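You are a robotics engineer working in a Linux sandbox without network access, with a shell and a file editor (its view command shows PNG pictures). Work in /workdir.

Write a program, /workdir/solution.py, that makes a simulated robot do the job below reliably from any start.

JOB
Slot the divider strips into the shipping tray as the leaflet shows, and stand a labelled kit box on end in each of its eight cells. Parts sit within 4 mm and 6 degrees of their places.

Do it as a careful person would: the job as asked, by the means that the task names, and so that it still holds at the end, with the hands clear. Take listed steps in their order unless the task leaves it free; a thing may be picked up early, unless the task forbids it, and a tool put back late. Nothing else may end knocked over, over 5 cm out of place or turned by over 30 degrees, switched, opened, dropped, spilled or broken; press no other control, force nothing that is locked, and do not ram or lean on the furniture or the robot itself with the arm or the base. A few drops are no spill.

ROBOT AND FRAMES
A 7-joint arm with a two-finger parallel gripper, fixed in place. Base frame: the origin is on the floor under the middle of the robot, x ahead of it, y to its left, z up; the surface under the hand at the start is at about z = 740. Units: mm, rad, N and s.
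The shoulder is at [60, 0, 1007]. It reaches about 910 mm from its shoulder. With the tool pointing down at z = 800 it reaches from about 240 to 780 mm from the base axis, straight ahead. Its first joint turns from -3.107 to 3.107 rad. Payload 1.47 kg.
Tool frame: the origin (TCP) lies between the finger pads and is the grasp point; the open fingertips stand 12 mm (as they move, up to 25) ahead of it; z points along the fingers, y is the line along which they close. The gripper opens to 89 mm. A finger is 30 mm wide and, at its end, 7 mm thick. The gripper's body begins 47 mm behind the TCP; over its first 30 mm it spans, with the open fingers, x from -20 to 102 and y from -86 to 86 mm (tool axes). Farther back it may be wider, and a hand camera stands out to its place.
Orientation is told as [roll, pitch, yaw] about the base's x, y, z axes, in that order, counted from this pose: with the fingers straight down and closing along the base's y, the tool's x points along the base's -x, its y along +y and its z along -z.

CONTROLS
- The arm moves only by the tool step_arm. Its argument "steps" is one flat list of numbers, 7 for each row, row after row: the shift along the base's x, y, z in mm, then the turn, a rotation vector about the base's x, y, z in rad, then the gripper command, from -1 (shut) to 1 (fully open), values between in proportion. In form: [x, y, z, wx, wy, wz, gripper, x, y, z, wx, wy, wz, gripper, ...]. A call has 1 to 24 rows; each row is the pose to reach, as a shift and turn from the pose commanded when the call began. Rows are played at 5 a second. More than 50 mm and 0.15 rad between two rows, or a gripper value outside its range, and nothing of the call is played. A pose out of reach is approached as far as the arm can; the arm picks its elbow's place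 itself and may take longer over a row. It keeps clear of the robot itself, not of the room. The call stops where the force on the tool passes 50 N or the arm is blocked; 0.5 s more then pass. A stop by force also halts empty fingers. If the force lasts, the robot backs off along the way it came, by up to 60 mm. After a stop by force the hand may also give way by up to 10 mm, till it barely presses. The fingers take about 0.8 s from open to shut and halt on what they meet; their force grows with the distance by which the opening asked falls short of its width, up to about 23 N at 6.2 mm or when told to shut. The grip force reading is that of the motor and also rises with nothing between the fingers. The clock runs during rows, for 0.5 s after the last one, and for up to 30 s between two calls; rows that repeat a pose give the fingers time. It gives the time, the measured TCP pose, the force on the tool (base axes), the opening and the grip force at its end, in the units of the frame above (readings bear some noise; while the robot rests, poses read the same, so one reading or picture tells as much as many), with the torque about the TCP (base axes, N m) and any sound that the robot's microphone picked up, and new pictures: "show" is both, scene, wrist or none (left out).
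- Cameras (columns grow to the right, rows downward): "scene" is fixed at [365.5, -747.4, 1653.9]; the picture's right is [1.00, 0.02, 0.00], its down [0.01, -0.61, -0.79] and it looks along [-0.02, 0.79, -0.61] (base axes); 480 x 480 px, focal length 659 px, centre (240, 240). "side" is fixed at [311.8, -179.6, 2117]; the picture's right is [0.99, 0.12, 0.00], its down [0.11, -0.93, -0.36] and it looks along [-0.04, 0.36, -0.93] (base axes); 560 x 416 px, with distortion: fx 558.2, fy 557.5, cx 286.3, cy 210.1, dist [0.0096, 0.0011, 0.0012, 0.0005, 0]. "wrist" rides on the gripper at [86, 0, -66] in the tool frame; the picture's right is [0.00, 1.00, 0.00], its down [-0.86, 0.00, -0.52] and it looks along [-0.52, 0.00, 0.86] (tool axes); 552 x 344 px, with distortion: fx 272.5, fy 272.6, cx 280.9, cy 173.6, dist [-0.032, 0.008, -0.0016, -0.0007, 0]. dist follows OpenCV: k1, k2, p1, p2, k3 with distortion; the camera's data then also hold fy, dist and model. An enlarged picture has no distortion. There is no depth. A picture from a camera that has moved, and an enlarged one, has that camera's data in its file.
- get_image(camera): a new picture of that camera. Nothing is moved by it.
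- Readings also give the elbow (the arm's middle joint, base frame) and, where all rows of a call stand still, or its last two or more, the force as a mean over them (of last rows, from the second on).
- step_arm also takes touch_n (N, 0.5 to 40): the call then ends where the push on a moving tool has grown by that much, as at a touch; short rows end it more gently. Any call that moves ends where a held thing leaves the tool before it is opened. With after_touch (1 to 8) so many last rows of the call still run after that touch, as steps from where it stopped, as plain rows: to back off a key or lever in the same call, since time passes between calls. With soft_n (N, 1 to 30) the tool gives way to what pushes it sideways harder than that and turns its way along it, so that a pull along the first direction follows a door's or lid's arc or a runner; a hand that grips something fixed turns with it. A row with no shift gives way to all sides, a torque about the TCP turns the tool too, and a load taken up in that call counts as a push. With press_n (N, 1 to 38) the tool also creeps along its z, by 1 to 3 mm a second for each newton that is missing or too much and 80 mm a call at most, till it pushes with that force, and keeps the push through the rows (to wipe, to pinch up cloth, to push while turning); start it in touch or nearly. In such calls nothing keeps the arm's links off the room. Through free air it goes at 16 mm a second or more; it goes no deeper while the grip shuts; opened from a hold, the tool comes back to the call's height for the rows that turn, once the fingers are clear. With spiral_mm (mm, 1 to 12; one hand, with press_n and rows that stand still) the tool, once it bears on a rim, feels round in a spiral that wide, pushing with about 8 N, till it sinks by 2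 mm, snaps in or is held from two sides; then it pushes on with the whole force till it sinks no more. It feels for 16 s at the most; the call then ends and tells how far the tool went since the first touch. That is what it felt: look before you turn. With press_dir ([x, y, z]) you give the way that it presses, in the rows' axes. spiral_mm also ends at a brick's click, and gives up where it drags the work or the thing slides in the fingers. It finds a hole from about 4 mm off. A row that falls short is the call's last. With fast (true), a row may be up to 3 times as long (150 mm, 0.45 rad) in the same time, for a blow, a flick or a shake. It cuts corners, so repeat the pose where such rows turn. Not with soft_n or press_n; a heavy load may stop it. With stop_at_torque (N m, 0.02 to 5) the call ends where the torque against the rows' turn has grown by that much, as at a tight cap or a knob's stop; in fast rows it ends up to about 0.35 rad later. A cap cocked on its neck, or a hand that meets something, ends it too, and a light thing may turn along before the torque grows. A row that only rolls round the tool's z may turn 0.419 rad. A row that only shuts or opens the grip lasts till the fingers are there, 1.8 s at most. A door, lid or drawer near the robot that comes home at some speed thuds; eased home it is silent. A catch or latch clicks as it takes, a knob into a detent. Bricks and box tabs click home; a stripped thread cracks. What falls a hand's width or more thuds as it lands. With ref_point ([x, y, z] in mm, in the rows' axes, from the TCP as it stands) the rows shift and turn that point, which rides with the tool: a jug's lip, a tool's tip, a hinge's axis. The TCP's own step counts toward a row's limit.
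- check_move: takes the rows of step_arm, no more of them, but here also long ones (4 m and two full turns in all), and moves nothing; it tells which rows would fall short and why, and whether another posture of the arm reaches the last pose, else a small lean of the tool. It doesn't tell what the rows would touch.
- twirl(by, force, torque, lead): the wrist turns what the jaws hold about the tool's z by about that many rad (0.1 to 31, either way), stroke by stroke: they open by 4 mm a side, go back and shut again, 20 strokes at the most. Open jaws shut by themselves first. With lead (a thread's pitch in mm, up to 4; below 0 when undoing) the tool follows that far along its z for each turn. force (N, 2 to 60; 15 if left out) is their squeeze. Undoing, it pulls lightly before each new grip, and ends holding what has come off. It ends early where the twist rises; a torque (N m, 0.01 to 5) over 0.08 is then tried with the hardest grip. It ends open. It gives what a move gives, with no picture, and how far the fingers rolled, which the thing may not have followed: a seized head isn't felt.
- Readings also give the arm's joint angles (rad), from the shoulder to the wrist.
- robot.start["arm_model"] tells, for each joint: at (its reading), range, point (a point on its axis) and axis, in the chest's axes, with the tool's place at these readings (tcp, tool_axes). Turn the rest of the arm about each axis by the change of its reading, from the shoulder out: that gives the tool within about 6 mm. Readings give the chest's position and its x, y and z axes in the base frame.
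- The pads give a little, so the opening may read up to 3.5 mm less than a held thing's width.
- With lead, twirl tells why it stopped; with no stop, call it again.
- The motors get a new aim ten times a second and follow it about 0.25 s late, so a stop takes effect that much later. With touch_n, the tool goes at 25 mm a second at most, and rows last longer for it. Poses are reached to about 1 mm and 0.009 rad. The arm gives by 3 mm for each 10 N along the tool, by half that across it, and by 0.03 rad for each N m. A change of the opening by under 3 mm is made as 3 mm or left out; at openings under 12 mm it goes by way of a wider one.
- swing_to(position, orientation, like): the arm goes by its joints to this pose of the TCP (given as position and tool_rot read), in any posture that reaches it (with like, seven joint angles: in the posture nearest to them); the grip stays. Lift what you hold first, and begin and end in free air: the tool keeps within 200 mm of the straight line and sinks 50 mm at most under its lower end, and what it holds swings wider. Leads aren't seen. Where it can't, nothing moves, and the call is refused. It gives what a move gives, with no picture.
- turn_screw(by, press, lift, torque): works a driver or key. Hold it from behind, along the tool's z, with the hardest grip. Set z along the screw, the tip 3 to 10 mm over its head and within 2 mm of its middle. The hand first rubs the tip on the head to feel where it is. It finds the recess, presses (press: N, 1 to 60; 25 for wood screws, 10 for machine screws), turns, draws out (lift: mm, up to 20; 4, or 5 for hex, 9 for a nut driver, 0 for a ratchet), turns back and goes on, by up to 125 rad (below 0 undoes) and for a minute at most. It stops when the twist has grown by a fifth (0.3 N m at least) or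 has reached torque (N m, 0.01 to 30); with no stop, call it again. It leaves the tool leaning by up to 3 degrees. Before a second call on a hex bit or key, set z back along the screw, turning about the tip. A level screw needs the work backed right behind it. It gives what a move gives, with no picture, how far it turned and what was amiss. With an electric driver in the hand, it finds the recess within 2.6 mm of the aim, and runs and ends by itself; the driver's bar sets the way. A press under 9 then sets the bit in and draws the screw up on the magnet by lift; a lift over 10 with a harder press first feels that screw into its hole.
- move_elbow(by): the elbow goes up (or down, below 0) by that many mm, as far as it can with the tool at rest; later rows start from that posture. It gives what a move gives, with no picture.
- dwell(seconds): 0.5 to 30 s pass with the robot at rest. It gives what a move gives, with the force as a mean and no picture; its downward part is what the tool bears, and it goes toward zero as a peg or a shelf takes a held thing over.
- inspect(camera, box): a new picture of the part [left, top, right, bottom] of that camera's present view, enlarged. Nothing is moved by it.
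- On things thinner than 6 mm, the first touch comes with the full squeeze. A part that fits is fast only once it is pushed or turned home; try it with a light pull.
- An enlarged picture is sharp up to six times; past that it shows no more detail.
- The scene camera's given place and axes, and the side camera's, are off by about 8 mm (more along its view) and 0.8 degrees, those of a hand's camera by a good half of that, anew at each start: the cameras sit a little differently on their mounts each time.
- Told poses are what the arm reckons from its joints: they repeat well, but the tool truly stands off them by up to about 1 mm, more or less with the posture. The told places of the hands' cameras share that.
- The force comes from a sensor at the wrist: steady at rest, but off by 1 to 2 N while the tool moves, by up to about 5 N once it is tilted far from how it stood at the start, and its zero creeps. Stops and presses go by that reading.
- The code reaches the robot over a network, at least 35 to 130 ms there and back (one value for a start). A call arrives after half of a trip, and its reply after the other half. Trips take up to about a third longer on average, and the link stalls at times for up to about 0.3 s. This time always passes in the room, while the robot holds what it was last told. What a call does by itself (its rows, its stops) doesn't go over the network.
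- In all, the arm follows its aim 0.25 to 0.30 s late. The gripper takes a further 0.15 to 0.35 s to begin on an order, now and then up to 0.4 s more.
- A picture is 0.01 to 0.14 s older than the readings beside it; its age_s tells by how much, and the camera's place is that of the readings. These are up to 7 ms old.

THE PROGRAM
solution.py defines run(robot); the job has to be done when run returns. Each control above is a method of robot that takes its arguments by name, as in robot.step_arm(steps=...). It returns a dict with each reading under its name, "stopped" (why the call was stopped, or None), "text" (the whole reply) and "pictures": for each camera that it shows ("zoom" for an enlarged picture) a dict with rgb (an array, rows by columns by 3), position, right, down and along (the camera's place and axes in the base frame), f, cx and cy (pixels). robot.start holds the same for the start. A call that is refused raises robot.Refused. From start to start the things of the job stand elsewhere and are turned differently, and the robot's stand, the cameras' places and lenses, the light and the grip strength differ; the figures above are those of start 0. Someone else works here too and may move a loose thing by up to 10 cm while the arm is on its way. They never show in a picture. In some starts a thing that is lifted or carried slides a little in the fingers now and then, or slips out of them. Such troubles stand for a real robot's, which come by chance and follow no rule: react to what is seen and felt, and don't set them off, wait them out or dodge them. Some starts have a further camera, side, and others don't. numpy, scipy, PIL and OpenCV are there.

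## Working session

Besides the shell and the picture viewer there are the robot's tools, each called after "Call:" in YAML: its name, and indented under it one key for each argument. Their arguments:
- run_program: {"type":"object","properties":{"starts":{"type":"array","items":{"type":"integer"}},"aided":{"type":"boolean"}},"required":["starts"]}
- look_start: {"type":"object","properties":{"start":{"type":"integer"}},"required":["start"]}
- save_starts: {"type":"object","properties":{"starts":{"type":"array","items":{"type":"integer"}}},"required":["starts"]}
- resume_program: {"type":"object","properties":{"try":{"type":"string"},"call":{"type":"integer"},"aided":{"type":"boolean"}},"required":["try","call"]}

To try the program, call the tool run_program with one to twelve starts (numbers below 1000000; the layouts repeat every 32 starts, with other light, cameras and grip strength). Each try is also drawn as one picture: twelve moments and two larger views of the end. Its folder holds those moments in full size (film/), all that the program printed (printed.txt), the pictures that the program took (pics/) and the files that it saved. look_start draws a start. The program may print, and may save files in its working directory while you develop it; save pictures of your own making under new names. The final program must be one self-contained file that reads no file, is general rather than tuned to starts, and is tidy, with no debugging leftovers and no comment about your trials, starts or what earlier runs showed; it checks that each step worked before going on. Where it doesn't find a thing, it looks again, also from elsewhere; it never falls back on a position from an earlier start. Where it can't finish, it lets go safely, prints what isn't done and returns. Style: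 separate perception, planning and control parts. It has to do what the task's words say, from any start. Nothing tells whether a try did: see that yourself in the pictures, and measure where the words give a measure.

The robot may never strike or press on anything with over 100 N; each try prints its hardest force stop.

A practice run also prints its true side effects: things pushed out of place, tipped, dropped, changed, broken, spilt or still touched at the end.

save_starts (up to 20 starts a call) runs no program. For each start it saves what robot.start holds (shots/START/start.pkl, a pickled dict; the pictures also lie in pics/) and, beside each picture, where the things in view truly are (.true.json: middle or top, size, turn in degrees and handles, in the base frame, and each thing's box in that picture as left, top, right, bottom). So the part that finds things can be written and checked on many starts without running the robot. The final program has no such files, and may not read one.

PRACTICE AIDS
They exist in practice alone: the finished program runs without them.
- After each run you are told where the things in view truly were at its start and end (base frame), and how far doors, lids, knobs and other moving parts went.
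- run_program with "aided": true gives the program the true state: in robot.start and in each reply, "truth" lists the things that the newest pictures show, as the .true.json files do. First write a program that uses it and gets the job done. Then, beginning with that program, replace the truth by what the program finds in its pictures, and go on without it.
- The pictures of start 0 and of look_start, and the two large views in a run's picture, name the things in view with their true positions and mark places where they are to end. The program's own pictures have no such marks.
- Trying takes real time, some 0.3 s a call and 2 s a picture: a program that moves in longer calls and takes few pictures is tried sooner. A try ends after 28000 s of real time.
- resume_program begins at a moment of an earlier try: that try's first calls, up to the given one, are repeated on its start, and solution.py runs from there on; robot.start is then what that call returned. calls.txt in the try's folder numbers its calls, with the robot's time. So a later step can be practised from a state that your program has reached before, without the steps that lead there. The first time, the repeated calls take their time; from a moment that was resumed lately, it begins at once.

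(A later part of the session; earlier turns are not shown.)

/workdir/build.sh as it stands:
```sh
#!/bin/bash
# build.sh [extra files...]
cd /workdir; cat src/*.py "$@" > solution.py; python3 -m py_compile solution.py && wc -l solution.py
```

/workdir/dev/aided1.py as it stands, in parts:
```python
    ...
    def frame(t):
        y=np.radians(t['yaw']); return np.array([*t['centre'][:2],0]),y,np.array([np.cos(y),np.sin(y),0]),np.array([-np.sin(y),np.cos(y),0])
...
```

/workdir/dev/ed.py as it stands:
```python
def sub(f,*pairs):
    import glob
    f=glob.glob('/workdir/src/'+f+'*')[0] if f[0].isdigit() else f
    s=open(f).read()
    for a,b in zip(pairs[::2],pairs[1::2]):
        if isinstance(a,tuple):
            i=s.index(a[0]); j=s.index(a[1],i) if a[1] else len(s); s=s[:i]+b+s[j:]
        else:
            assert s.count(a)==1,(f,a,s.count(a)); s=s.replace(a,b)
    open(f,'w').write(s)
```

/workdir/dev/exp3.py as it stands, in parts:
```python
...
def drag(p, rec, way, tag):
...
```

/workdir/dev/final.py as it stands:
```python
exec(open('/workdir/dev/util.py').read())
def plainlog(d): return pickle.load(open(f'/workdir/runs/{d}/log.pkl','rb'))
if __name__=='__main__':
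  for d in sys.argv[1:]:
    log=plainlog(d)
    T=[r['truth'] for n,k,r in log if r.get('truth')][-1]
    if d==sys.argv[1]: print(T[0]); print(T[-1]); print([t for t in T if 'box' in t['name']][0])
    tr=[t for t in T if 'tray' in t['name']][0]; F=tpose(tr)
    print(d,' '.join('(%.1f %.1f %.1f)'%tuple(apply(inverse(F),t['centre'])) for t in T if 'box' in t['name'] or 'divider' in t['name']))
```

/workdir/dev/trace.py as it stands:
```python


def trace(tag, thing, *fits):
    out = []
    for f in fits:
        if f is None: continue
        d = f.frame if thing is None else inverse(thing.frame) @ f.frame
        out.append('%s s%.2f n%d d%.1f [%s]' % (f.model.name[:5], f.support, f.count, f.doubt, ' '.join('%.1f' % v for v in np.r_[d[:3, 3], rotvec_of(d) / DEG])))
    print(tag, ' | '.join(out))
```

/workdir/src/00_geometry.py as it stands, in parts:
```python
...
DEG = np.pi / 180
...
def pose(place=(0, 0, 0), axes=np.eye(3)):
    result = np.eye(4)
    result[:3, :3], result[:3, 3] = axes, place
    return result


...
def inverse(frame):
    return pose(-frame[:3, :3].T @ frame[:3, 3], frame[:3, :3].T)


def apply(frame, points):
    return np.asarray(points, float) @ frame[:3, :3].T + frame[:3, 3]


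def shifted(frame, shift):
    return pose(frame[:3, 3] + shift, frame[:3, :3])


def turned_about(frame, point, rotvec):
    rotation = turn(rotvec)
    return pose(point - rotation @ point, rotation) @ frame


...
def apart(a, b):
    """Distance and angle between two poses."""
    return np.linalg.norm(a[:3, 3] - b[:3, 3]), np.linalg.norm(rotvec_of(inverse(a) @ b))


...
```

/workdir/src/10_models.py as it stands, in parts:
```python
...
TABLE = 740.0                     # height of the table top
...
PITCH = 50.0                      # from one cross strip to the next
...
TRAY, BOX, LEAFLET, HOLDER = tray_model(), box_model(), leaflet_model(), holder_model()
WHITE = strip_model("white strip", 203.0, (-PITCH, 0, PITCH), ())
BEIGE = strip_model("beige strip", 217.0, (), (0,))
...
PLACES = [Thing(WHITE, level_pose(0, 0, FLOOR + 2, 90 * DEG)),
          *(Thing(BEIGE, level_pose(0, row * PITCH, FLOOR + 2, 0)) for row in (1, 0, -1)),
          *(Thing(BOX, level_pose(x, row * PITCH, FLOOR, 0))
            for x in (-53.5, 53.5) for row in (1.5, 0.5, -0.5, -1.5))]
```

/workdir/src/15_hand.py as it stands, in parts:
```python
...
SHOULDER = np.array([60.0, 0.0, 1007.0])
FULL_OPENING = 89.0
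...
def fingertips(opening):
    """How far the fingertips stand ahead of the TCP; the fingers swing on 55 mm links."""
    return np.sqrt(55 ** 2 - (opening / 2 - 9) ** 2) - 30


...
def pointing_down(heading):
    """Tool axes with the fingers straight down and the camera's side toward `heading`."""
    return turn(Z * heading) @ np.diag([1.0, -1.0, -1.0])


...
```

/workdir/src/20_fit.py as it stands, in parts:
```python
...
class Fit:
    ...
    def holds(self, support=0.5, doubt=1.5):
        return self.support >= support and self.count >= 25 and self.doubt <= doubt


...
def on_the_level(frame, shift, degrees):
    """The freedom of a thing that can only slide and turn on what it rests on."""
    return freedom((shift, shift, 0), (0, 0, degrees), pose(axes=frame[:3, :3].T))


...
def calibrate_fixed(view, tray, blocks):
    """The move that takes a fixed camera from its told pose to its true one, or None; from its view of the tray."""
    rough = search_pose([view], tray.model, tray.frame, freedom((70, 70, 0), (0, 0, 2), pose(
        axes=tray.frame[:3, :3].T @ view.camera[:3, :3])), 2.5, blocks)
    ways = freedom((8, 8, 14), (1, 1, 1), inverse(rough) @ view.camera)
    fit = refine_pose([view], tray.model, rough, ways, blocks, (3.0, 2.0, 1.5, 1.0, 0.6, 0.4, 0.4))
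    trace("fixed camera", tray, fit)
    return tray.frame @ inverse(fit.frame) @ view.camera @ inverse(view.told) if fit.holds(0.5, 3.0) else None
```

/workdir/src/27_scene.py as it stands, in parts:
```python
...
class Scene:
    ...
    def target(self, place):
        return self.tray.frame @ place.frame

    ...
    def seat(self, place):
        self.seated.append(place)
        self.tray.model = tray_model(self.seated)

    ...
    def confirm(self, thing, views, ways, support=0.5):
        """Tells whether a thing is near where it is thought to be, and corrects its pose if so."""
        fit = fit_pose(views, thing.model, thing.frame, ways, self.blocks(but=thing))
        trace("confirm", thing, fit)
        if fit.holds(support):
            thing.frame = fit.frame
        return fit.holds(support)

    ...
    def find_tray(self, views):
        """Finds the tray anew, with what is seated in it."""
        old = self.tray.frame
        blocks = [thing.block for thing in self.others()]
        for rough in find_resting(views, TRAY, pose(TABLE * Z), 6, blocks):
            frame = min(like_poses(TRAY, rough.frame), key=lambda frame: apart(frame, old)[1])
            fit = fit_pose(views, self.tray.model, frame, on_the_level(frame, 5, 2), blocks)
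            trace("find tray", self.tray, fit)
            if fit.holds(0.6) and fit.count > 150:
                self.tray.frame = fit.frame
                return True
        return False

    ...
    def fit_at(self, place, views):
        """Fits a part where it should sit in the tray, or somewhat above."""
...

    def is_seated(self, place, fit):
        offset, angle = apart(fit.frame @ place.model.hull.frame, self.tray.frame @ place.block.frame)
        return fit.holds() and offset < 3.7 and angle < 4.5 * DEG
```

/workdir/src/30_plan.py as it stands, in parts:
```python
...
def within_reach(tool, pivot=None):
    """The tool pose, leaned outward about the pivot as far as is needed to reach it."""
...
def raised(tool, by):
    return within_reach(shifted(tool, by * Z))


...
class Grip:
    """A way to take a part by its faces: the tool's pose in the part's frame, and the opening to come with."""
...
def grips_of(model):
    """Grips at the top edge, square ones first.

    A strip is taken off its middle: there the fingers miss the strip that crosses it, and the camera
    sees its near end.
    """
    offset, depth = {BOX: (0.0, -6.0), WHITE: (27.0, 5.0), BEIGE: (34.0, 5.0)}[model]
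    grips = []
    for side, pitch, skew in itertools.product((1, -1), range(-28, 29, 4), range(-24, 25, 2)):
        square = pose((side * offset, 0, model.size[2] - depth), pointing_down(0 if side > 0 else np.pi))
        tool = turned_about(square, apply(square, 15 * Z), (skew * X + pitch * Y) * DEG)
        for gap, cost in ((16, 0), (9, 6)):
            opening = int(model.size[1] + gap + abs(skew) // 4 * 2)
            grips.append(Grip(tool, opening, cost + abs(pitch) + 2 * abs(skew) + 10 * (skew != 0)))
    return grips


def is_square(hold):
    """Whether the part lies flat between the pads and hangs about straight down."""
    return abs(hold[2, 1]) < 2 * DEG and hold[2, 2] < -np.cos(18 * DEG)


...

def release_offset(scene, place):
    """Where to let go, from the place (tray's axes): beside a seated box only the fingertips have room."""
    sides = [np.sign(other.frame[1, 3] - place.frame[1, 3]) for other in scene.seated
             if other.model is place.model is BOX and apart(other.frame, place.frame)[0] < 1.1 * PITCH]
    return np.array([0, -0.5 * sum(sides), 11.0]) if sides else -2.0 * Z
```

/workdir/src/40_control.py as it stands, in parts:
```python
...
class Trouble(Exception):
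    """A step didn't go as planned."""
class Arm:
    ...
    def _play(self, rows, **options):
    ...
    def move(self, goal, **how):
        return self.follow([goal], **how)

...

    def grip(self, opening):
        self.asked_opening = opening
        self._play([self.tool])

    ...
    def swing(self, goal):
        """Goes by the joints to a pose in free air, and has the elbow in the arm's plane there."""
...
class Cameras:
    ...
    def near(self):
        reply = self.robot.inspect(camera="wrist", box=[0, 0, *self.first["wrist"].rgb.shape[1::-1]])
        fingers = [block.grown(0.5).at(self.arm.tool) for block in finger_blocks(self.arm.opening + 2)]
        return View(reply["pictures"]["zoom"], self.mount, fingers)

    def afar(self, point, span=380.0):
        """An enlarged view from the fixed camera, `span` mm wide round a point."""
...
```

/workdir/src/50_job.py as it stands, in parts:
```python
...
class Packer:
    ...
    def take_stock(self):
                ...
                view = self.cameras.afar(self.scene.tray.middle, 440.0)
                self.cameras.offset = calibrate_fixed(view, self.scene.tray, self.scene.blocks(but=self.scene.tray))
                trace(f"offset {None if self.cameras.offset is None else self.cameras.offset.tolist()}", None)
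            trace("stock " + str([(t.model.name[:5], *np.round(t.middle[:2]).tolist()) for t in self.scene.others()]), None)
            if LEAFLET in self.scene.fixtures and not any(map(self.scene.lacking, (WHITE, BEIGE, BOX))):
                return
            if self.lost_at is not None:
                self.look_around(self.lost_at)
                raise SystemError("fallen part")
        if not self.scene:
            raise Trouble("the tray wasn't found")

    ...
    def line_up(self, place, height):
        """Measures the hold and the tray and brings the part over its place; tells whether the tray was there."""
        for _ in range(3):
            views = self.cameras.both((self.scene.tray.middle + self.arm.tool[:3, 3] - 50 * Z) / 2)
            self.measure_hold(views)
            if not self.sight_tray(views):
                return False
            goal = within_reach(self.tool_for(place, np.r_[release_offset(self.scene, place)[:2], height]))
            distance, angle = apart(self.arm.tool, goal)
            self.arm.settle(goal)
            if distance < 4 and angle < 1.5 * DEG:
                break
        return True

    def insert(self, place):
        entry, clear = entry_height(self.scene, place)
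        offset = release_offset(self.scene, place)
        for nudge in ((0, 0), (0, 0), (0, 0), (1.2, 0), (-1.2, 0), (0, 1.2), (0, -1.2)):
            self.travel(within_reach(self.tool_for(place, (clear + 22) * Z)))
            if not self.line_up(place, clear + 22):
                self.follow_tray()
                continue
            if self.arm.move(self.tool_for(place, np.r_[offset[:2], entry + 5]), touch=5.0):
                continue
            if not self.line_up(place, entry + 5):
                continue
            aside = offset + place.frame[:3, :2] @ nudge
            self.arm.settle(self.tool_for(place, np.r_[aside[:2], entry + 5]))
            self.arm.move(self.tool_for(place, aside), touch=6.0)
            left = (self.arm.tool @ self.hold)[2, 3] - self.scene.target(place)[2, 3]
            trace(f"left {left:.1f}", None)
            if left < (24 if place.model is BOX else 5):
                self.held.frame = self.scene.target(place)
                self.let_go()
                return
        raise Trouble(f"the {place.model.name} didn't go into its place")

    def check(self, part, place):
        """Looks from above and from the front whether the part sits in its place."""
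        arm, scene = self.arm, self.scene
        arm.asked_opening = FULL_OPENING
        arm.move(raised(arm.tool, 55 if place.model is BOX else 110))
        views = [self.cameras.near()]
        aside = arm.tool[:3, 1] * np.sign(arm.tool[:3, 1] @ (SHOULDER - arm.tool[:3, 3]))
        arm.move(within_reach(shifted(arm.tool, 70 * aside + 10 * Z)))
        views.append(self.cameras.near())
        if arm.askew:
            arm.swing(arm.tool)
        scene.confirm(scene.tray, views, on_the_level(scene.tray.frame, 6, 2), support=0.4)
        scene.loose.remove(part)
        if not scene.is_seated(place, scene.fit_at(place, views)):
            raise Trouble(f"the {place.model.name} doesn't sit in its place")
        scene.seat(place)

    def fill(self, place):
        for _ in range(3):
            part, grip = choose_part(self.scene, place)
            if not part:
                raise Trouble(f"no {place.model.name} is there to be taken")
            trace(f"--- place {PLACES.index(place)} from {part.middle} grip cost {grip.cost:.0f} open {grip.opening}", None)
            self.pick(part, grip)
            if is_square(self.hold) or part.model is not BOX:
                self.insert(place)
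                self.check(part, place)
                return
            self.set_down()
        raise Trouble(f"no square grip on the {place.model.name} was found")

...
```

```bash
cd /workdir && python3 dev/slides.py 004 005 008 009 010 2>&1 | cut -c1-500; cat runs/009_start4/printed.txt | sed -n '1,110p' | cut -c1-170
```

```text
008_start0 picks 1 p1 #37 OUT z944 dt4
008_start2 picks 15 p4b #184 dt18 dz98 [ 1 -2  0]; p12l #637 dt2 dz11 [-1 -4  3]; p13l #684 dt61 dz244 [-1 -2  0]; p14l #723 dt12 dz178 [0 2 0]
009_start1 picks 1 p1w #61 dt41 dz94 [-4  1 -7]; p1w #83 dt72 dz89 [-2 -1 -8]; p1w #142 dt158 dz82 [-1  0 -2]
009_start4 picks 13 p4b #117 dt12 dz112 [ 1  2 -1]; p13l #363 dt12 dz177 [-1  2  0]
009_start5 picks 13 
009_start6 picks 12 
009_start7 picks 12 p7l #194 dt7 dz176 [-1 -1  3]; p8l #218 dt7 dz176 [ 0 -1  5]; p11l #306 dt17 dz98 [-1  0  5]
009_start8 picks 13 p1w #86 dt81 dz72 [-2 -1 -1]; p2b #217 dt115 dz100 [-2  0 -3]; p3b #337 dt105 dz101 [-1  0 -3]; p4b #442 dt91 dz81 [-1  1 -2]; p4b #470 dt132 dz82 [ 0  1 -2]
010_start1 picks 6 p1w #38 dt9 dz87 [0 0 3]; p2b #70 dt2 dz24 [ 5 -1 19]; p2b #75 dt12 dz134 [3 1 8]; p3b #118 dt16 dz94 [0 1 2]; p4b #139 dt8 dz105 [2 1 3]
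010_start12 picks 6 
010_start16 picks 5 p5l #153 dt2 dz12 [ 1  0 11]; p5 #156 OUT z1083 dt7
010_start8 picks 6 p2b #89 dt30 dz111 [-2  0 -6]
  #1 t2 [298.9, 422.6, 1110.4] [0.004, -0.002, -0.003] [0.0, 0.1, -0.2] 88.8 
  #2 t3 [369.0, 327.1, 1109.7] [0.005, 0.002, -0.759] [-0.1, -0.2, 0.1] 88.8 
  #3 t7 [600.9, -144.6, 1058.7] [-0.003, 0.297, -1.801] [0.3, 0.5, 0.0] 88.8 
  #5 t10 [619.3, 33.0, 1059.6] [-0.005, 0.304, -1.48] [0.1, 0.5, -0.2] 88.8 
  #7 t12 [580.6, 208.2, 1058.9] [0.004, 0.297, -1.161] [0.4, 0.7, -0.3] 88.8 
  #9 t14 [487.7, 360.9, 1058.3] [0.0, 0.297, -0.839] [0.2, 0.7, -0.9] 88.8 
  #11 t17 [352.5, 477.6, 1059.1] [0.003, 0.303, -0.52] [0.0, 0.8, -0.8] 88.8 
  #13 t19 [186.7, 546.0, 1059.5] [-0.002, 0.299, -0.201] [0.1, 0.6, -0.8] 88.8 
  #15 t21 [7.9, 557.9, 1058.6] [-0.002, 0.299, 0.126] [-0.1, 0.7, -1.1] 88.8 
first tray tray s0.97 n386 d0.2 [470.6 314.8 736.3 0.0 0.0 -42.5]
  #17 t28 [425.0, 317.4, 1024.7] [0.001, 0.003, -0.051] [-0.1, 0.1, 0.0] 88.8 
  #19 t31 [505.9, 268.9, 1021.5] [0.0, 0.501, -0.916] [0.2, 1.2, -1.3] 88.8 
  #21 t33 [505.8, 269.1, 1023.8] [0.0, 0.499, -0.916] [0.3, 1.0, -1.1] 88.8 
  #22 t37 [506.8, 342.6, 1024.7] [0.005, 0.0, -2.487] [0.3, 0.2, -0.3] 88.8 
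  #24 t41 [522.5, 247.1, 1010.5] [0.0, -0.197, 2.225] [0.5, 0.5, -0.2] 88.8 
mount [ 1.32 -1.05 -3.21] [-0.14  0.07 -0.59] tray [471.67 316.26 739.65] 
at place white s0.09 n124 d0.9 [-1.0 1.5 -10.8 -0.3 0.5 0.4]
at place beige s0.13 n160 d0.9 [3.0 3.3 -6.7 0.1 0.3 0.2]
at place beige s0.08 n109 d0.9 [0.5 -1.7 -9.3 -0.1 1.4 -0.1]
at place beige s0.13 n176 d0.8 [-3.4 6.0 -10.1 -0.4 0.0 -0.0]
at place kit b s0.10 n194 d1.0 [-5.5 -1.9 10.3 0.5 0.0 -1.3]
at place kit b s0.08 n162 d1.1 [-4.5 4.2 3.6 -0.2 -0.3 -1.0]
at place kit b s0.12 n229 d0.8 [-7.6 2.6 3.5 -0.2 0.5 1.2]
at place kit b s0.13 n206 d0.9 [5.0 -3.6 10.1 0.4 0.5 1.3]
at place kit b s0.08 n174 d1.3 [8.3 -8.2 -4.1 -0.2 -0.3 -2.4]
at place kit b s0.04 n86 d1.4 [8.5 3.1 0.6 -0.0 -0.1 0.3]
at place kit b s0.06 n118 d1.4 [9.8 -1.6 -4.2 -0.1 -1.4 1.4]
at place kit b s0.11 n185 d1.0 [-8.9 -2.8 9.8 0.8 0.1 -1.4]
fixture leafl s0.98 n301 d0.2 [662.7 386.8 740.0 0.0 0.0 -43.0] | leafl s0.67 n220 d0.3 [561.2 481.2 740.0 0.0 0.0 -42.9]
notch 0.56 
confirm white s0.84 n1194 d0.1 [-0.0 0.0 0.0 0.0 0.0 0.0]
notch 0.97 
confirm beige s0.87 n955 d0.2 [0.1 0.0 0.0 0.0 0.0 0.0]
notch 0.97 
confirm beige s0.84 n882 d0.2 [-0.0 0.0 0.0 0.0 0.0 0.0]
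notch 0.97 
confirm beige s0.82 n728 d0.2 [0.0 -0.0 0.0 0.0 0.0 -0.0]
fixture strip s0.94 n471 d0.2 [666.4 122.1 740.0 0.0 0.0 -55.8] | strip s0.94 n471 d0.2 [666.4 122.1 740.0 0.0 0.0 124.2]
stock [('kit b', 331.0, 449.0), ('kit b', 379.0, 504.0), ('kit b', 461.0, 587.0), ('kit b', 280.0, 645.0), ('kit b', 268.0, 413.0), ('kit b', 205.0, 576.0), ('kit b', 144
--- place 0 from [591.89  71.67 789.  ] grip cost 1 open 20 
  #26 t74 [608.0, 48.9, 943.2] [-0.002, -0.005, 2.168] [0.1, 0.1, 0.1] 70.0 
confirm white s0.99 n239 d0.4 [-0.3 0.4 0.0 0.0 0.0 0.1]
gone? beige s0.98 n213 d0.1 [0.3 -0.2 0.0 0.0 0.0 0.1]
gone? beige s0.97 n163 d0.2 [0.3 0.0 0.0 0.0 0.0 0.2]
gone? beige s0.95 n159 d0.2 [0.3 0.2 0.0 0.0 0.0 0.4]
  #28 t76 [605.9, 49.2, 868.2] [-0.003, 0.005, 2.176] [0.3, -0.3, 0.1] 20.0 
  #29 t78 [607.7, 48.2, 828.3] [0.0, -0.005, 2.166] [0.2, 0.4, 0.0] 20.0 
confirm white s1.00 n124 d0.4 [0.2 0.1 -0.1 -0.1 0.1 0.0]
  #31 t80 [607.7, 48.4, 828.1] [0.0, -0.006, 2.168] [0.1, 0.0, 0.1] 4.0 
  #32 t82 [607.9, 49.0, 852.6] [0.0, -0.006, 2.168] [0.6, 0.0, -0.2] 4.0 
hold white s0.98 n141 d0.4 [0.3 0.1 -0.4 0.1 0.1 0.0] | white s0.98 n135 d0.4 [0.3 0.1 -0.6 0.1 0.1 0.0]
  #34 t84 [607.7, 48.5, 914.5] [0.0, -0.006, 2.168] [0.2, 0.2, -0.2] 4.0 
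  #35 t89 [490.5, 338.3, 915.4] [-0.004, -0.004, -2.308] [0.4, -0.2, 0.1] 4.0 
hold white s0.99 n128 d0.4 [-0.3 0.1 1.3 0.0 0.0 0.1] | white s1.00 n124 d0.4 [-0.3 0.1 1.8 -0.0 0.0 0.1]
confirm tray s0.94 n300 d0.1 [0.1 -0.2 0.0 0.0 0.0 -0.0]
  #37 t91 [490.1, 336.9, 913.2] [0.004, -0.009, -2.307] [0.2, 0.0, 0.0] 4.0 
  #38 t92 [489.5, 337.9, 914.4] [0.0, -0.016, -2.307] [0.5, 0.1, -0.2] 4.0 
  #39 t94 [491.0, 337.6, 913.5] [0.005, -0.007, -2.308] [0.1, -0.1, 0.1] 4.0 
  #40 t95 [489.7, 337.5, 897.2] [-0.009, -0.011, -2.307] [0.5, 0.0, -0.1] 4.0 
hold white s0.78 n162 d0.4 [-0.4 0.1 0.2 0.4 0.0 0.1] | white s0.78 n162 d0.4 [-0.4 0.1 0.3 0.4 0.0 0.1]
confirm tray s0.92 n262 d0.1 [-0.2 0.1 0.0 0.0 0.0 -0.0]
  #42 t97 [489.8, 337.5, 897.3] [-0.007, -0.011, -2.307] [0.2, 0.4, -0.2] 4.0 
  #43 t99 [489.8, 336.6, 896.0] [-0.007, -0.011, -2.307] [0.4, 0.3, -0.1] 4.0 
  #44 t100 [490.4, 337.9, 896.8] [-0.007, -0.011, -2.307] [0.0, 0.3, -0.1] 4.0 
  #45 t102 [490.9, 336.6, 896.7] [-0.007, -0.011, -2.307] [0.4, 0.2, -0.1] 4.0 
  #46 t104 [489.8, 336.7, 896.9] [-0.007, -0.011, -2.307] [0.0, 0.2, -0.3] 4.0 
  #47 t106 [490.5, 337.6, 896.4] [-0.007, -0.011, -2.307] [0.4, 0.2, 0.0] 4.0 
  #48 t109 [490.2, 337.2, 830.3] [-0.009, -0.005, -2.308] [-0.2, -0.2, 0.9] 4.0 row 2: the force on the tool changed by as much a
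left 1.6 
  #49 t110 [490.2, 337.2, 830.2] [-0.007, -0.005, -2.308] [0.2, 0.0, 0.1] 16.0 
  #50 t113 [490.2, 337.0, 864.9] [-0.009, -0.005, -2.308] [0.5, 0.5, 0.2] 16.0 
  #51 t115 [489.8, 336.5, 974.9] [-0.009, -0.006, -2.314] [0.5, 0.1, -0.2] 88.8 
  #53 t117 [438.0, 384.5, 985.3] [-0.009, -0.006, -2.314] [0.6, 0.1, -0.2] 88.8 
  #55 t118 [437.7, 384.8, 985.3] [-0.007, -0.007, -2.314] [-0.1, 0.2, 0.0] 88.8 
confirm tray s0.91 n716 d0.1 [-0.5 0.7 0.0 0.0 0.0 -0.0]
at place white s0.96 n423 d0.5 [-0.1 0.1 -0.7 -0.1 -0.0 -0.0]
--- place 1 from [641.61 105.27 789.  ] grip cost 2 open 20 
  #56 t124 [661.1, 76.6, 943.1] [-0.002, -0.002, 2.169] [0.1, 0.2, -0.3] 69.6 
confirm beige s0.99 n219 d0.4 [0.2 -0.1 0.0 0.0 0.0 0.1]
gone? beige s0.97 n212 d0.2 [-0.0 0.1 0.0 0.0 0.0 0.1]
gone? beige s0.96 n157 d0.2 [0.4 0.2 0.0 0.0 0.0 0.2]
  #58 t126 [660.8, 76.9, 867.7] [0.0, -0.002, 2.171] [0.1, 0.3, -0.3] 20.0 
  #59 t128 [661.2, 77.6, 828.1] [0.003, 0.005, 2.169] [0.2, 0.1, -0.2] 20.0 
confirm beige s0.97 n107 d0.5 [-0.7 -0.3 -0.2 0.1 -0.1 0.0]
  #61 t130 [661.0, 77.6, 827.7] [0.003, 0.005, 2.169] [0.0, 0.1, 0.1] 4.0 
  #62 t132 [660.5, 77.5, 851.8] [0.003, 0.007, 2.17] [0.3, 0.0, -0.2] 4.0 
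hold beige s0.96 n112 d0.5 [0.1 -0.9 1.2 -0.6 -0.5 0.5] | beige s0.95 n111 d0.5 [0.1 -0.9 1.1 -0.6 -0.5 0.5]
  #64 t134 [660.6, 77.3, 938.4] [0.004, 0.005, 2.169] [-0.1, 0.4, -0.1] 4.0 
  #65 t138 [531.6, 331.3, 938.1] [-0.006, -0.004, 2.399] [0.3, 0.1, -0.2] 4.0 
hold beige s0.91 n112 d0.4 [-0.0 0.3 -2.3 -0.0 0.2 -0.2] | beige s0.91 n112 d0.5 [0.0 0.3 -2.0 -0.0 0.2 -0.2]
confirm tray s0.97 n322 d0.1 [0.3 -0.2 0.0 0.0 0.0 0.0]
  #67 t140 [531.6, 331.1, 940.7] [-0.006, -0.004, 2.399] [0.1, 0.3, -0.1] 4.0 
  #68 t141 [531.1, 331.1, 923.4] [-0.007, -0.003, 2.407] [0.3, 0.2, 0.0] 4.0 
hold beige s0.93 n111 d0.5 [-0.1 -0.2 0.3 -0.0 0.1 -0.0] | beige s0.94 n112 d0.5 [-0.1 -0.2 0.1 -0.0 0.1 -0.1]
confirm tray s0.96 n303 d0.1 [-0.1 -0.4 0.0 0.0 0.0 -0.0]
  #70 t143 [531.1, 331.1, 922.9] [-0.005, -0.004, 2.407] [0.3, 0.1, 0.1] 4.0 
  #71 t144 [531.0, 331.1, 923.7] [-0.002, 0.005, 2.407] [0.1, 0.2, -0.4] 4.0 
  #72 t146 [531.2, 330.9, 922.8] [-0.005, -0.003, 2.398] [0.2, 0.1, -0.3] 4.0 
  #73 t148 [531.1, 330.8, 923.7] [-0.014, 0.002, 2.407] [-0.1, 0.1, -0.3] 4.0 
  #74 t149 [531.2, 331.0, 923.7] [-0.002, 0.005, 2.407] [0.2, 0.1, -0.2] 4.0 
  #75 t151 [530.9, 331.0, 922.7] [-0.006, -0.002, 2.399] [-0.1, 0.3, -0.2] 4.0 
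  #76 t156 [531.2, 330.7, 829.7] [-0.007, 0.007, 2.4] [0.3, -0.1, 1.5] 4.0 
left -0.8 
  #77 t157 [531.3, 330.7, 828.3] [-0.007, 0.007, 2.4] [-0.2, 0.1, 0.3] 16.0 
  #78 t159 [530.9, 331.5, 863.5] [-0.007, 0.007, 2.4] [-0.2, -0.2, -0.3] 16.0 
  #79 t161 [531.2, 331.3, 973.3] [-0.002, 0.002, 2.4] [-0.2, -0.1, 0.0] 88.8 
  #81 t163 [484.1, 279.6, 983.5] [-0.002, 0.002, 2.4] [0.0, -0.2, -0.1] 88.8 
confirm tray s0.95 n714 d0.1 [-0.2 1.4 0.0 0.0 0.0 -0.3]
at place beige s0.99 n364 d0.4 [1.1 0.2 1.2 0.1 -0.2 -0.1]
--- place 2 from [691.18 139.15 789.  ] grip cost 2 open 20 
```

```bash
cd /workdir && cat > /tmp/e1.py <<'EOF'
exec(open('/workdir/dev/ed.py').read())
sub('30',
('    offset, depth = {BOX','def is_square'), '''    offset, bite = {BOX: (0.0, 32.0), WHITE: (27.0, 36.0), BEIGE: (34.0, 36.0)}[model]
    grips = []
    for side, pitch, skew in itertools.product((1, -1), range(-28, 29, 4), range(-24, 25, 2)):
        for gap, less, cost in ((16, 0, 0), (9, 0, 6), (9, 12, 30)):
            height = model.size[2] - bite + less + fingertips(model.size[1])
            square = pose((side * offset, 0, height), pointing_down(0 if side > 0 else np.pi))
            tool = turned_about(square, apply(square, 15 * Z), (skew * X + pitch * Y) * DEG)
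            opening = int(model.size[1] + gap + abs(skew) // 4 * 2)
            grips.append(Grip(tool, opening, cost + abs(pitch) + 2 * abs(skew) + 10 * (skew != 0)))
    return grips


def bite_of(model, hold):
    """How far the fingertips reach over the top edge of a held part."""
    return model.size[2] - apply(inverse(hold), fingertips(model.size[1]) * Z)[2]


''',
('def release_offset',None), '''def release_offset(scene, place, hold):
    """Where to let go, from the place (tray's axes): beside a seated box only the fingertips have room."""
    sides = [np.sign(other.frame[1, 3] - place.frame[1, 3]) for other in scene.seated
             if other.model is place.model is BOX and apart(other.frame, place.frame)[0] < 1.1 * PITCH]
    if not sides:
        return -2.0 * Z
    return np.array([0, -0.5 * sum(sides), bite_of(BOX, hold) + 16 * abs(hold[0, 2]) - 6.5])


''',
"[:150]","[:300]")
sub('20',"fit.holds(0.5, 3.0) else","fit.holds(0.5, 5.0) else")
sub('27',"fit.count > 150","fit.count > 80")
sub('40','''    def grip(self, opening):''','''    def drag(self, shift, force):
        """Presses down on what the fingers touch and draws it along."""
        count = int(np.linalg.norm(shift) / 6) + 2
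        self._play([self.tool] * 4, press_n=force, press_dir=[0, 0, -1])
        self._play([shifted(self.tool, share * shift) for share in [*np.linspace(0, 1, count + 1)[1:], 1]],
                   press_n=force, press_dir=[0, 0, -1])

    def grip(self, opening):''')
sub('50',
"release_offset(self.scene, place)[:2], height","release_offset(self.scene, place, self.hold)[:2], height",
"        offset = release_offset(self.scene, place)\n","        offset = release_offset(self.scene, place, self.hold)\n",
"            aside = offset + place","            aside = release_offset(self.scene, place, self.hold) + place",
"left < (24 if place.model is BOX else 5)","left < (bite_of(BOX, self.hold) + 10 if place.model is BOX else 5)",
('    def check(self, part, place):','    def fill('),'''    def measure_at(self, place):
        """Looks from above and from the front how a part sits in its place."""
        arm, scene = self.arm, self.scene
        arm.asked_opening = FULL_OPENING
        arm.move(raised(arm.tool, TABLE + 240 + 20 * (place.model is BOX) - arm.tool[2, 3]))
        views = [self.cameras.near()]
        aside = arm.tool[:3, 1] * np.sign(arm.tool[:3, 1] @ (SHOULDER - arm.tool[:3, 3]))
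        arm.move(within_reach(shifted(arm.tool, 70 * aside + 10 * Z)))
        views.append(self.cameras.near())
        if arm.askew:
            arm.swing(arm.tool)
        scene.confirm(scene.tray, views, on_the_level(scene.tray.frame, 6, 2), support=0.4)
        return scene.fit_at(place, views)

    def centre(self, box, shift):
        """Slides a box within its cell, with the shut fingers on its top."""
        arm = self.arm
        behind = -25 * np.sign(shift @ box[:3, 0]) * X
        arm.grip(0)
        arm.move(pose(apply(box, behind + (BOX.size[2] + fingertips(0) + 12) * Z), arm.tool[:3, :3]))
        arm.move(shifted(arm.tool, -18 * Z), speed=10.0, touch=3.0)
        arm.drag(shift, 5.0)
        arm.move(raised(arm.tool, 20), speed=50.0)

    def check(self, part, place):
        """Makes sure that the part sits in its place, a box near the middle of its cell."""
        self.scene.loose.remove(part)
        fit = self.measure_at(place)
        for _ in range(3):
            shift = self.scene.miss(place, fit)
            if not (place.model is BOX and fit.holds() and 2.3 < np.linalg.norm(shift[:2]) < 7):
                break
            self.centre(fit.frame, shift * (1, 1, 0))
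            fit = self.measure_at(place)
        if not self.scene.is_seated(place, fit):
            raise Trouble(f"the {place.model.name} doesn't sit in its place")
        self.scene.seat(place)

''',
"if is_square(self.hold) or part.model is not BOX:","if part.model is not BOX or is_square(self.hold) and bite_of(BOX, self.hold) > 17:")
sub('27',('    def is_seated',None),'''    def miss(self, place, fit):
        """The shift that would bring a part's middle to that of its place."""
        return ((self.target(place) - fit.frame) @ place.model.hull.frame)[:3, 3]

    def is_seated(self, place, fit):
        miss = self.miss(place, fit)
        return (fit.holds() and np.linalg.norm(miss[:2]) < 5.0 and abs(miss[2]) < 3.7
                and apart(fit.frame, self.target(place))[1] < 4.5 * DEG)


''')
EOF
python3 /tmp/e1.py && cat > dev/exp5.py <<'EOF'


RESUME = ('011_start4', 183)
def experiment(p, rec):
    old = p.measure_at
    def measure_at(place):
        fit = old(place)
        F = p.scene.tray.frame
        t = min([t for t in rec.truth if 'box' in t['name']], key=lambda t: np.linalg.norm(t['centre'] - apply(p.scene.target(place), 75 * Z)))
        print('H measured', -F[:3, :3].T @ p.scene.miss(place, fit), 'true', apply(inverse(p.scene.target(place)), t['centre'])[:2], 'tray err', apply(inverse(F), [t for t in rec.truth if 'tray' in t['name']][0]['centre'])[:2])
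        return fit
    p.measure_at = measure_at
    for place in PLACES[5:]:
        p.fill(place)
EOF
./build.sh dev/trace.py dev/exp5.py dev/harness.py
```

```text
1620 solution.py
```

Call:
resume_program:
  try: "011_start4"
  call: 183
  aided: true

```text
start 4: the program ran to its end; ended at 700 s after 239 calls; force stops 0; side effects: none; picture: runs/020_start4/film.png
truly, at the start (base frame, mm): shipping tray middle [470.0, 316.0, 775.0], turned -42.0 degrees; white divider strip middle [591.0, 72.0, 789.0], turned -56.0 degrees; beige divider strip middle [640.0, 106.0, 789.0], turned -56.0 degrees; beige divider strip middle [690.0, 139.0, 789.0], turned -56.0 degrees; beige divider strip middle [739.0, 173.0, 789.0], turned -56.0 degrees; labelled kit box middle [267.0, 412.0, 815.0], turned -43.0 degrees; labelled kit box middle [330.0, 449.0, 815.0], turned -32.0 degrees; labelled kit box middle [378.0, 503.0, 815.0], turned -42.0 degrees; labelled kit box middle [460.0, 586.0, 815.0], turned -55.0 degrees; labelled kit box middle [144.0, 526.0, 815.0], turned -27.0 degrees; labelled kit box middle [204.0, 575.0, 815.0], turned -51.0 degrees; labelled kit box middle [280.0, 644.0, 815.0], turned -46.0 degrees; labelled kit box middle [354.0, 683.0, 815.0], turned 141.0 degrees
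truly, at the end (base frame, mm): shipping tray middle [472.0, 318.0, 775.0], turned -42.0 degrees; white divider strip middle [473.0, 318.0, 791.0], turned 48.0 degrees; beige divider strip middle [506.0, 355.0, 791.0], turned -42.0 degrees; beige divider strip middle [473.0, 319.0, 791.0], turned -42.0 degrees; beige divider strip middle [440.0, 281.0, 791.0], turned 138.0 degrees; labelled kit box middle [451.0, 374.0, 820.0], turned -43.0 degrees; labelled kit box middle [484.0, 410.0, 820.0], turned -42.0 degrees; labelled kit box middle [562.0, 338.0, 820.0], turned -42.0 degrees; labelled kit box middle [494.0, 264.0, 820.0], turned -43.0 degrees; labelled kit box middle [414.0, 336.0, 820.0], turned -42.0 degrees; labelled kit box middle [382.0, 298.0, 820.0], turned -43.0 degrees; labelled kit box middle [528.0, 300.0, 820.0], turned -42.0 degrees; labelled kit box middle [461.0, 227.0, 820.0], turned -42.0 degrees; strip holder middle [665.0, 122.0, 751.0], turned -56.0 degrees
```

```bash
cd /workdir && grep -E "^H|^left|---|CRASH|Error|heard" runs/020_start4/printed.txt | cut -c1-150; grep -n -B3 -A22 "^left" runs/020_start4/printed.txt | head -40 | cut -c1-150
```

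```text
--- place 5 from [267.8 412.9 815. ] grip cost 2 open 58 
left 25.6 
H measured [-0.51  1.05  0.72] true [-0.42  0.76] tray err [-0.66 -1.45]
--- place 6 from [143.65 526.84 815.  ] grip cost 2 open 58 
left 25.5 
H measured [-2.02 -1.28  0.58] true [-2.03 -2.27] tray err [-0.55 -1.48]
H measured [-1.67 -1.08 -0.03] true [-1.97 -2.11] tray err [-0.48 -1.32]
--- place 7 from [204.77 575.74 815.  ] grip cost 2 open 58 
left 25.7 
H measured [ 0.05 -0.47  0.48] true [ 0.12 -2.04] tray err [-0.4  -1.59]
--- place 8 from [378.91 503.81 815.  ] grip cost 2 open 58 
left 1.0 
H measured [-0.7  -0.48  0.46] true [-1.37 -0.89] tray err [-0.72 -1.44]
--- place 9 from [280.35 644.98 815.  ] grip cost 2 open 58 
left 26.7 
H measured [ 0.2  -0.69  1.09] true [-0.81 -1.79] tray err [-0.79 -1.28]
--- place 10 from [460.53 586.58 815.  ] grip cost 10 open 58 
left 28.3 
H measured [-0.38 -0.39  0.54] true [-1.91 -1.03] tray err [-1.07 -0.99]
--- place 11 from [355.58 683.55 815.  ] grip cost 32 open 62 
--- place 11 from [305.86 615.28 815.  ] grip cost 2 open 58 
left 26.3 
H measured [-0.43  0.03  0.22] true [-1.17 -0.79] tray err [-0.86 -1.14]
21-  #203 t346 [449.8, 372.8, 980.5] [0.007, -0.002, -0.749] [-0.3, 0.2, -1.5] 42.0 
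22-  #204 t348 [449.8, 372.8, 981.1] [0.007, -0.002, -0.74] [-0.3, 0.4, -1.4] 42.0 
23-  #205 t352 [450.8, 372.7, 911.3] [0.007, -0.001, -0.749] [-0.3, 0.5, -1.2] 42.0 
24:left 25.6 
25-  #206 t353 [450.7, 372.7, 911.4] [0.007, -0.001, -0.749] [-0.6, 0.3, 0.5] 47.2 
26-  #207 t355 [451.0, 372.6, 945.9] [0.007, -0.001, -0.749] [-0.3, 0.3, 0.1] 47.2 
27-  #208 t357 [450.5, 372.4, 1000.0] [0.007, -0.001, -0.749] [-0.5, 0.3, 0.1] 88.4 
28-  #210 t359 [402.6, 321.5, 1010.0] [0.007, -0.001, -0.749] [-0.2, 0.8, -0.1] 88.4 
29-confirm tray s0.88 n1187 d0.1 [-0.4 0.1 0.0 0.0 0.0 -0.1]
30-at place kit b s0.73 n358 d0.5 [-0.9 1.1 0.7 0.0 0.3 -0.1]
31-H measured [-0.51  1.05  0.72] true [-0.42  0.76] tray err [-0.66 -1.45]
32---- place 6 from [143.65 526.84 815.  ] grip cost 2 open 58 
33-  #212 t366 [143.8, 526.8, 951.5] [-0.005, -0.002, -0.48] [-0.3, 0.6, 0.2] 69.6 
34-confirm kit b s0.63 n168 d0.3 [-0.0 0.1 0.0 0.0 0.0 -0.1]
35-gone? kit b s0.83 n262 d0.2 [-0.3 -0.1 0.0 0.0 0.0 -0.3]
36-gone? kit b s0.82 n220 d0.2 [-0.3 -0.2 0.0 0.0 0.0 -0.1]
37-  #214 t368 [144.2, 526.6, 921.9] [0.0, 0.005, -0.482] [-0.5, 0.4, 0.2] 57.6 
38-  #215 t370 [143.3, 526.9, 881.7] [0.005, -0.002, -0.471] [-0.4, 0.2, -0.1] 57.6 
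39-confirm kit b s0.77 n198 d0.6 [-0.2 -0.3 0.4 -0.0 0.0 0.1]
40-  #217 t372 [143.0, 526.9, 881.6] [0.005, -0.002, -0.473] [-0.7, 0.3, -0.1] 42.0 
41-  #218 t374 [143.4, 526.7, 893.4] [0.005, -0.002, -0.473] [-0.5, 0.5, -1.8] 42.0 
42-hold kit b s0.85 n450 d0.4 [0.6 0.0 -0.1 0.0 0.0 0.5] | kit b s0.85 n450 d0.4 [0.6 0.0 -0.1 -0.0 0.0 0.5]
43-  #221 t377 [143.6, 527.3, 1058.2] [0.005, -0.002, -0.473] [-0.5, 0.5, -1.7] 42.0 
44-  #222 t381 [415.7, 336.2, 1057.6] [0.0, 0.0, -0.742] [-1.0, 0.6, -1.6] 42.0 
45-hold kit b s0.78 n406 d0.4 [0.0 0.1 0.3 -0.0 0.0 0.1] | kit b s0.78 n405 d0.4 [0.0 0.1 0.3 -0.0 0.0 0.1]
46-confirm tray s0.92 n727 d0.1 [0.3 0.1 0.0 0.0 0.0 0.0]
--
52-confirm tray s0.90 n663 d0.1 [0.1 -0.1 0.0 0.0 0.0 0.0]
53-  #231 t393 [415.9, 336.3, 980.5] [0.007, -0.005, -0.742] [-0.4, 0.7, -1.6] 42.0 
54-  #232 t396 [416.0, 336.0, 911.3] [0.009, 0.003, -0.742] [-1.0, 0.7, -1.4] 42.0 
55:left 25.5 
56-  #233 t398 [415.9, 336.1, 912.3] [0.009, 0.003, -0.742] [-0.6, 0.9, -0.1] 47.2 
57-  #234 t400 [416.2, 336.0, 947.5] [0.009, 0.003, -0.742] [-0.5, 0.5, -0.1] 47.2 
58-  #235 t402 [415.9, 335.9, 999.9] [0.009, 0.003, -0.742] [-0.6, 0.5, -0.3] 88.8 
59-  #237 t404 [369.4, 284.2, 1009.2] [0.009, 0.003, -0.742] [-0.4, 0.9, -0.1] 88.8 
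60-confirm tray s0.83 n945 d0.1 [-0.5 0.1 0.0 0.0 0.0 -0.0]
61-at place kit b s0.73 n338 d0.6 [-2.6 -1.3 0.6 -0.0 0.4 0.1]
62-H measured [-2.02 -1.28  0.58] true [-2.03 -2.27] tray err [-0.55 -1.48]
63-  #239 t406 [369.2, 284.4, 1009.1] [0.009, 0.003, -0.742] [-0.2, 0.7, -0.1] 0.0 
64-  #240 t408 [395.8, 353.3, 931.2] [0.009, 0.003, -0.742] [0.0, 0.5, 0.5] 0.0 
```

```bash
cd /workdir && sed -n 62,74p runs/020_start4/printed.txt | cut -c1-150; python3 - <<'EOF'
import pickle
log=pickle.load(open('/workdir/runs/020_start4/log.pkl','rb'))
for k in (241,242,243): print(log[k][1], log[k][2]['text'][:420])
EOF
```

```text
H measured [-2.02 -1.28  0.58] true [-2.03 -2.27] tray err [-0.55 -1.48]
  #239 t406 [369.2, 284.4, 1009.1] [0.009, 0.003, -0.742] [-0.2, 0.7, -0.1] 0.0 
  #240 t408 [395.8, 353.3, 931.2] [0.009, 0.003, -0.742] [0.0, 0.5, 0.5] 0.0 
  #241 t410 [396.8, 353.7, 919.5] [0.009, 0.002, -0.742] [-0.6, 0.7, 0.3] 0.0 row 9: the force on the tool changed by as much a
  #242 t412 [396.7, 353.7, 919.4] [0.012, 0.002, -0.742] [-0.5, -0.2, 5.0] 0.0 
  #243 t413 [398.1, 354.8, 919.8] [0.014, 0.004, -0.74] [-3.0, 1.2, 6.3] 0.0 
  #244 t415 [398.3, 353.0, 936.5] [0.009, 0.003, -0.742] [-0.4, 0.5, -0.2] 0.0 
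  #245 t417 [398.4, 352.4, 999.9] [0.004, 0.0, -0.742] [-0.6, 0.3, 0.0] 88.8 
  #247 t418 [351.7, 301.1, 1009.1] [0.004, 0.0, -0.742] [-0.3, 0.6, 0.0] 88.8 
confirm tray s0.81 n882 d0.1 [-0.1 -0.2 0.0 0.0 0.0 -0.0]
at place kit b s0.68 n307 d0.8 [-2.1 -1.0 -0.0 0.1 0.3 0.2]
H measured [-1.67 -1.08 -0.03] true [-1.97 -2.11] tray err [-0.48 -1.32]
--- place 7 from [204.77 575.74 815.  ] grip cost 2 open 58 
{'steps': [0.0, 0.0, -2.0, 7.730610071925704e-19, -6.544581085389662e-19, 4.87054744770934e-17, -1.0, 0.0, 0.0, -4.0, 7.730610071925704e-19, -6.544581085389662e-19, 4.87054744770934e-17, -1.0, 0.0, 0.0, -6.0, 7.730610071925704e-19, -6.544581085389662e-19, 4.87054744770934e-17, -1.0, 0.0, 0.0, -8.0, 7.730610071925704e-19, -6.544581085389662e-19, 4.87054744770934e-17, -1.0, 0.0, 0.0, -10.0, 7.730610071925704e-19, -6.544581085389662e-19, 4.87054744770934e-17, -1.0, 0.0, 0.0, -12.0, 7.730610071925704e-19, -6.544581085389662e-19, 4.87054744770934e-17, -1.0, 0.0, 0.0, -14.0, 7.730610071925704e-19, -6.544581085389662e-19, 4.87054744770934e-17, -1.0, 0.0, 0.0, -16.0, 7.730610071925704e-19, -6.544581085389662e-19, 4.87054744770934e-17, -1.0, 0.0, 0.0, -18.0, 7.730610071925704e-19, -6.544581085389662e-19, 4.87054744770934e-17, -1.0], 'touch_n': 3.0} t: 410.3
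position: [396.8, 353.7, 919.5]
tool_rot: [0.009, 0.002, -0.742]
contact_force: [-0.6, 0.7, 0.3]
ft_torque: [-0.09, -0.1, -0.02]
opening: 0.0
gripper_force: 20.3
joint angles: [0.829, 0.105, -0.021, 2.059, 0.005, 0.969, -1.595]
elbow: [117.0, 60.1, 1293.0]
joints allow a turn about the tool's z of: [4.712, -1.396]
chest position: [0.1, 0.2, 1007.1]
chest axes: [[1.0, 0.0, 0.0], [0.0, 1.0, 0.0], [0.0, 0.0, 1.
{'steps': [0.0, 0.0, 0.0, 0.0, 0.0, 0.0, -1.0, 0.0, 0.0, 0.0, 0.0, 0.0, 0.0, -1.0, 0.0, 0.0, 0.0, 0.0, 0.0, 0.0, -1.0, 0.0, 0.0, 0.0, 0.0, 0.0, 0.0, -1.0], 'press_n': 5.0, 'press_dir': [0, 0, -1]} t: 411.7
position: [396.7, 353.7, 919.4]
tool_rot: [0.012, 0.002, -0.742]
contact_force: [-0.5, -0.2, 5.0]
mean force: [-0.67, 0.13, 4.29]
ft_torque: [-0.17, -0.1, -0.01]
opening: 0.0
gripper_force: 20.9
joint angles: [0.829, 0.103, -0.019, 2.063, 0.003, 0.963, -1.593]
elbow: [115.9, 59.9, 1293.2]
joints allow a turn about the tool's z of: [4.712, -1.396]
chest position: [-0.0, 0.1, 1007.1]
chest axes: [[1.0, 0.0, 0.
{'steps': [1.1776743062279706, -0.20949913268970022, 0.0, 0.0, 0.0, 0.0, -1.0, 2.3553486124558844, -0.4189982653793436, 0.0, 0.0, 0.0, 0.0, -1.0, 2.3553486124558844, -0.4189982653793436, 0.0, 0.0, 0.0, 0.0, -1.0], 'press_n': 5.0, 'press_dir': [0, 0, -1]} t: 412.9
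position: [398.1, 354.8, 919.8]
tool_rot: [0.014, 0.004, -0.74]
contact_force: [-3.0, 1.2, 6.3]
ft_torque: [-0.07, -0.02, -0.03]
opening: 0.0
gripper_force: 20.8
joint angles: [0.827, 0.108, -0.019, 2.056, 0.007, 0.965, -1.599]
elbow: [117.0, 60.9, 1292.8]
joints allow a turn about the tool's z of: [4.712, -1.396]
chest position: [-0.0, 0.2, 1007.1]
chest axes: [[1.0, 0.0, 0.0002], [0.0, 1.0, 0.0], [-0.0002,
```

```bash
cd /workdir && cat > /tmp/e1.py <<'EOF'
exec(open('/workdir/dev/ed.py').read())
sub('50',
'''        behind = -25 * np.sign(shift @ box[:3, 0]) * X
''','''        way = np.sign(shift @ box[:3, 0])
''',
"apply(box, behind + (","apply(box, -25 * way * X + (",
"arm.drag(shift, 5.0)","arm.drag((shift @ box[:3, 0] + 1.5 * way) * box[:3, 0], 5.0)",
"2.3 < np.linalg.norm(shift[:2]) < 7","2.6 < np.linalg.norm(shift[:2]) < 7 and abs(shift @ fit.frame[:3, 0]) > 1",
"shift * (1, 1, 0))","shift)",
"                raise SystemError","                self.cameras.afar(self.lost_at * (1, 1, 0) + 780 * Z, 600)\n                raise SystemError")
EOF
python3 /tmp/e1.py && ./build.sh dev/trace.py dev/harness.py
```

```text
1607 solution.py
```

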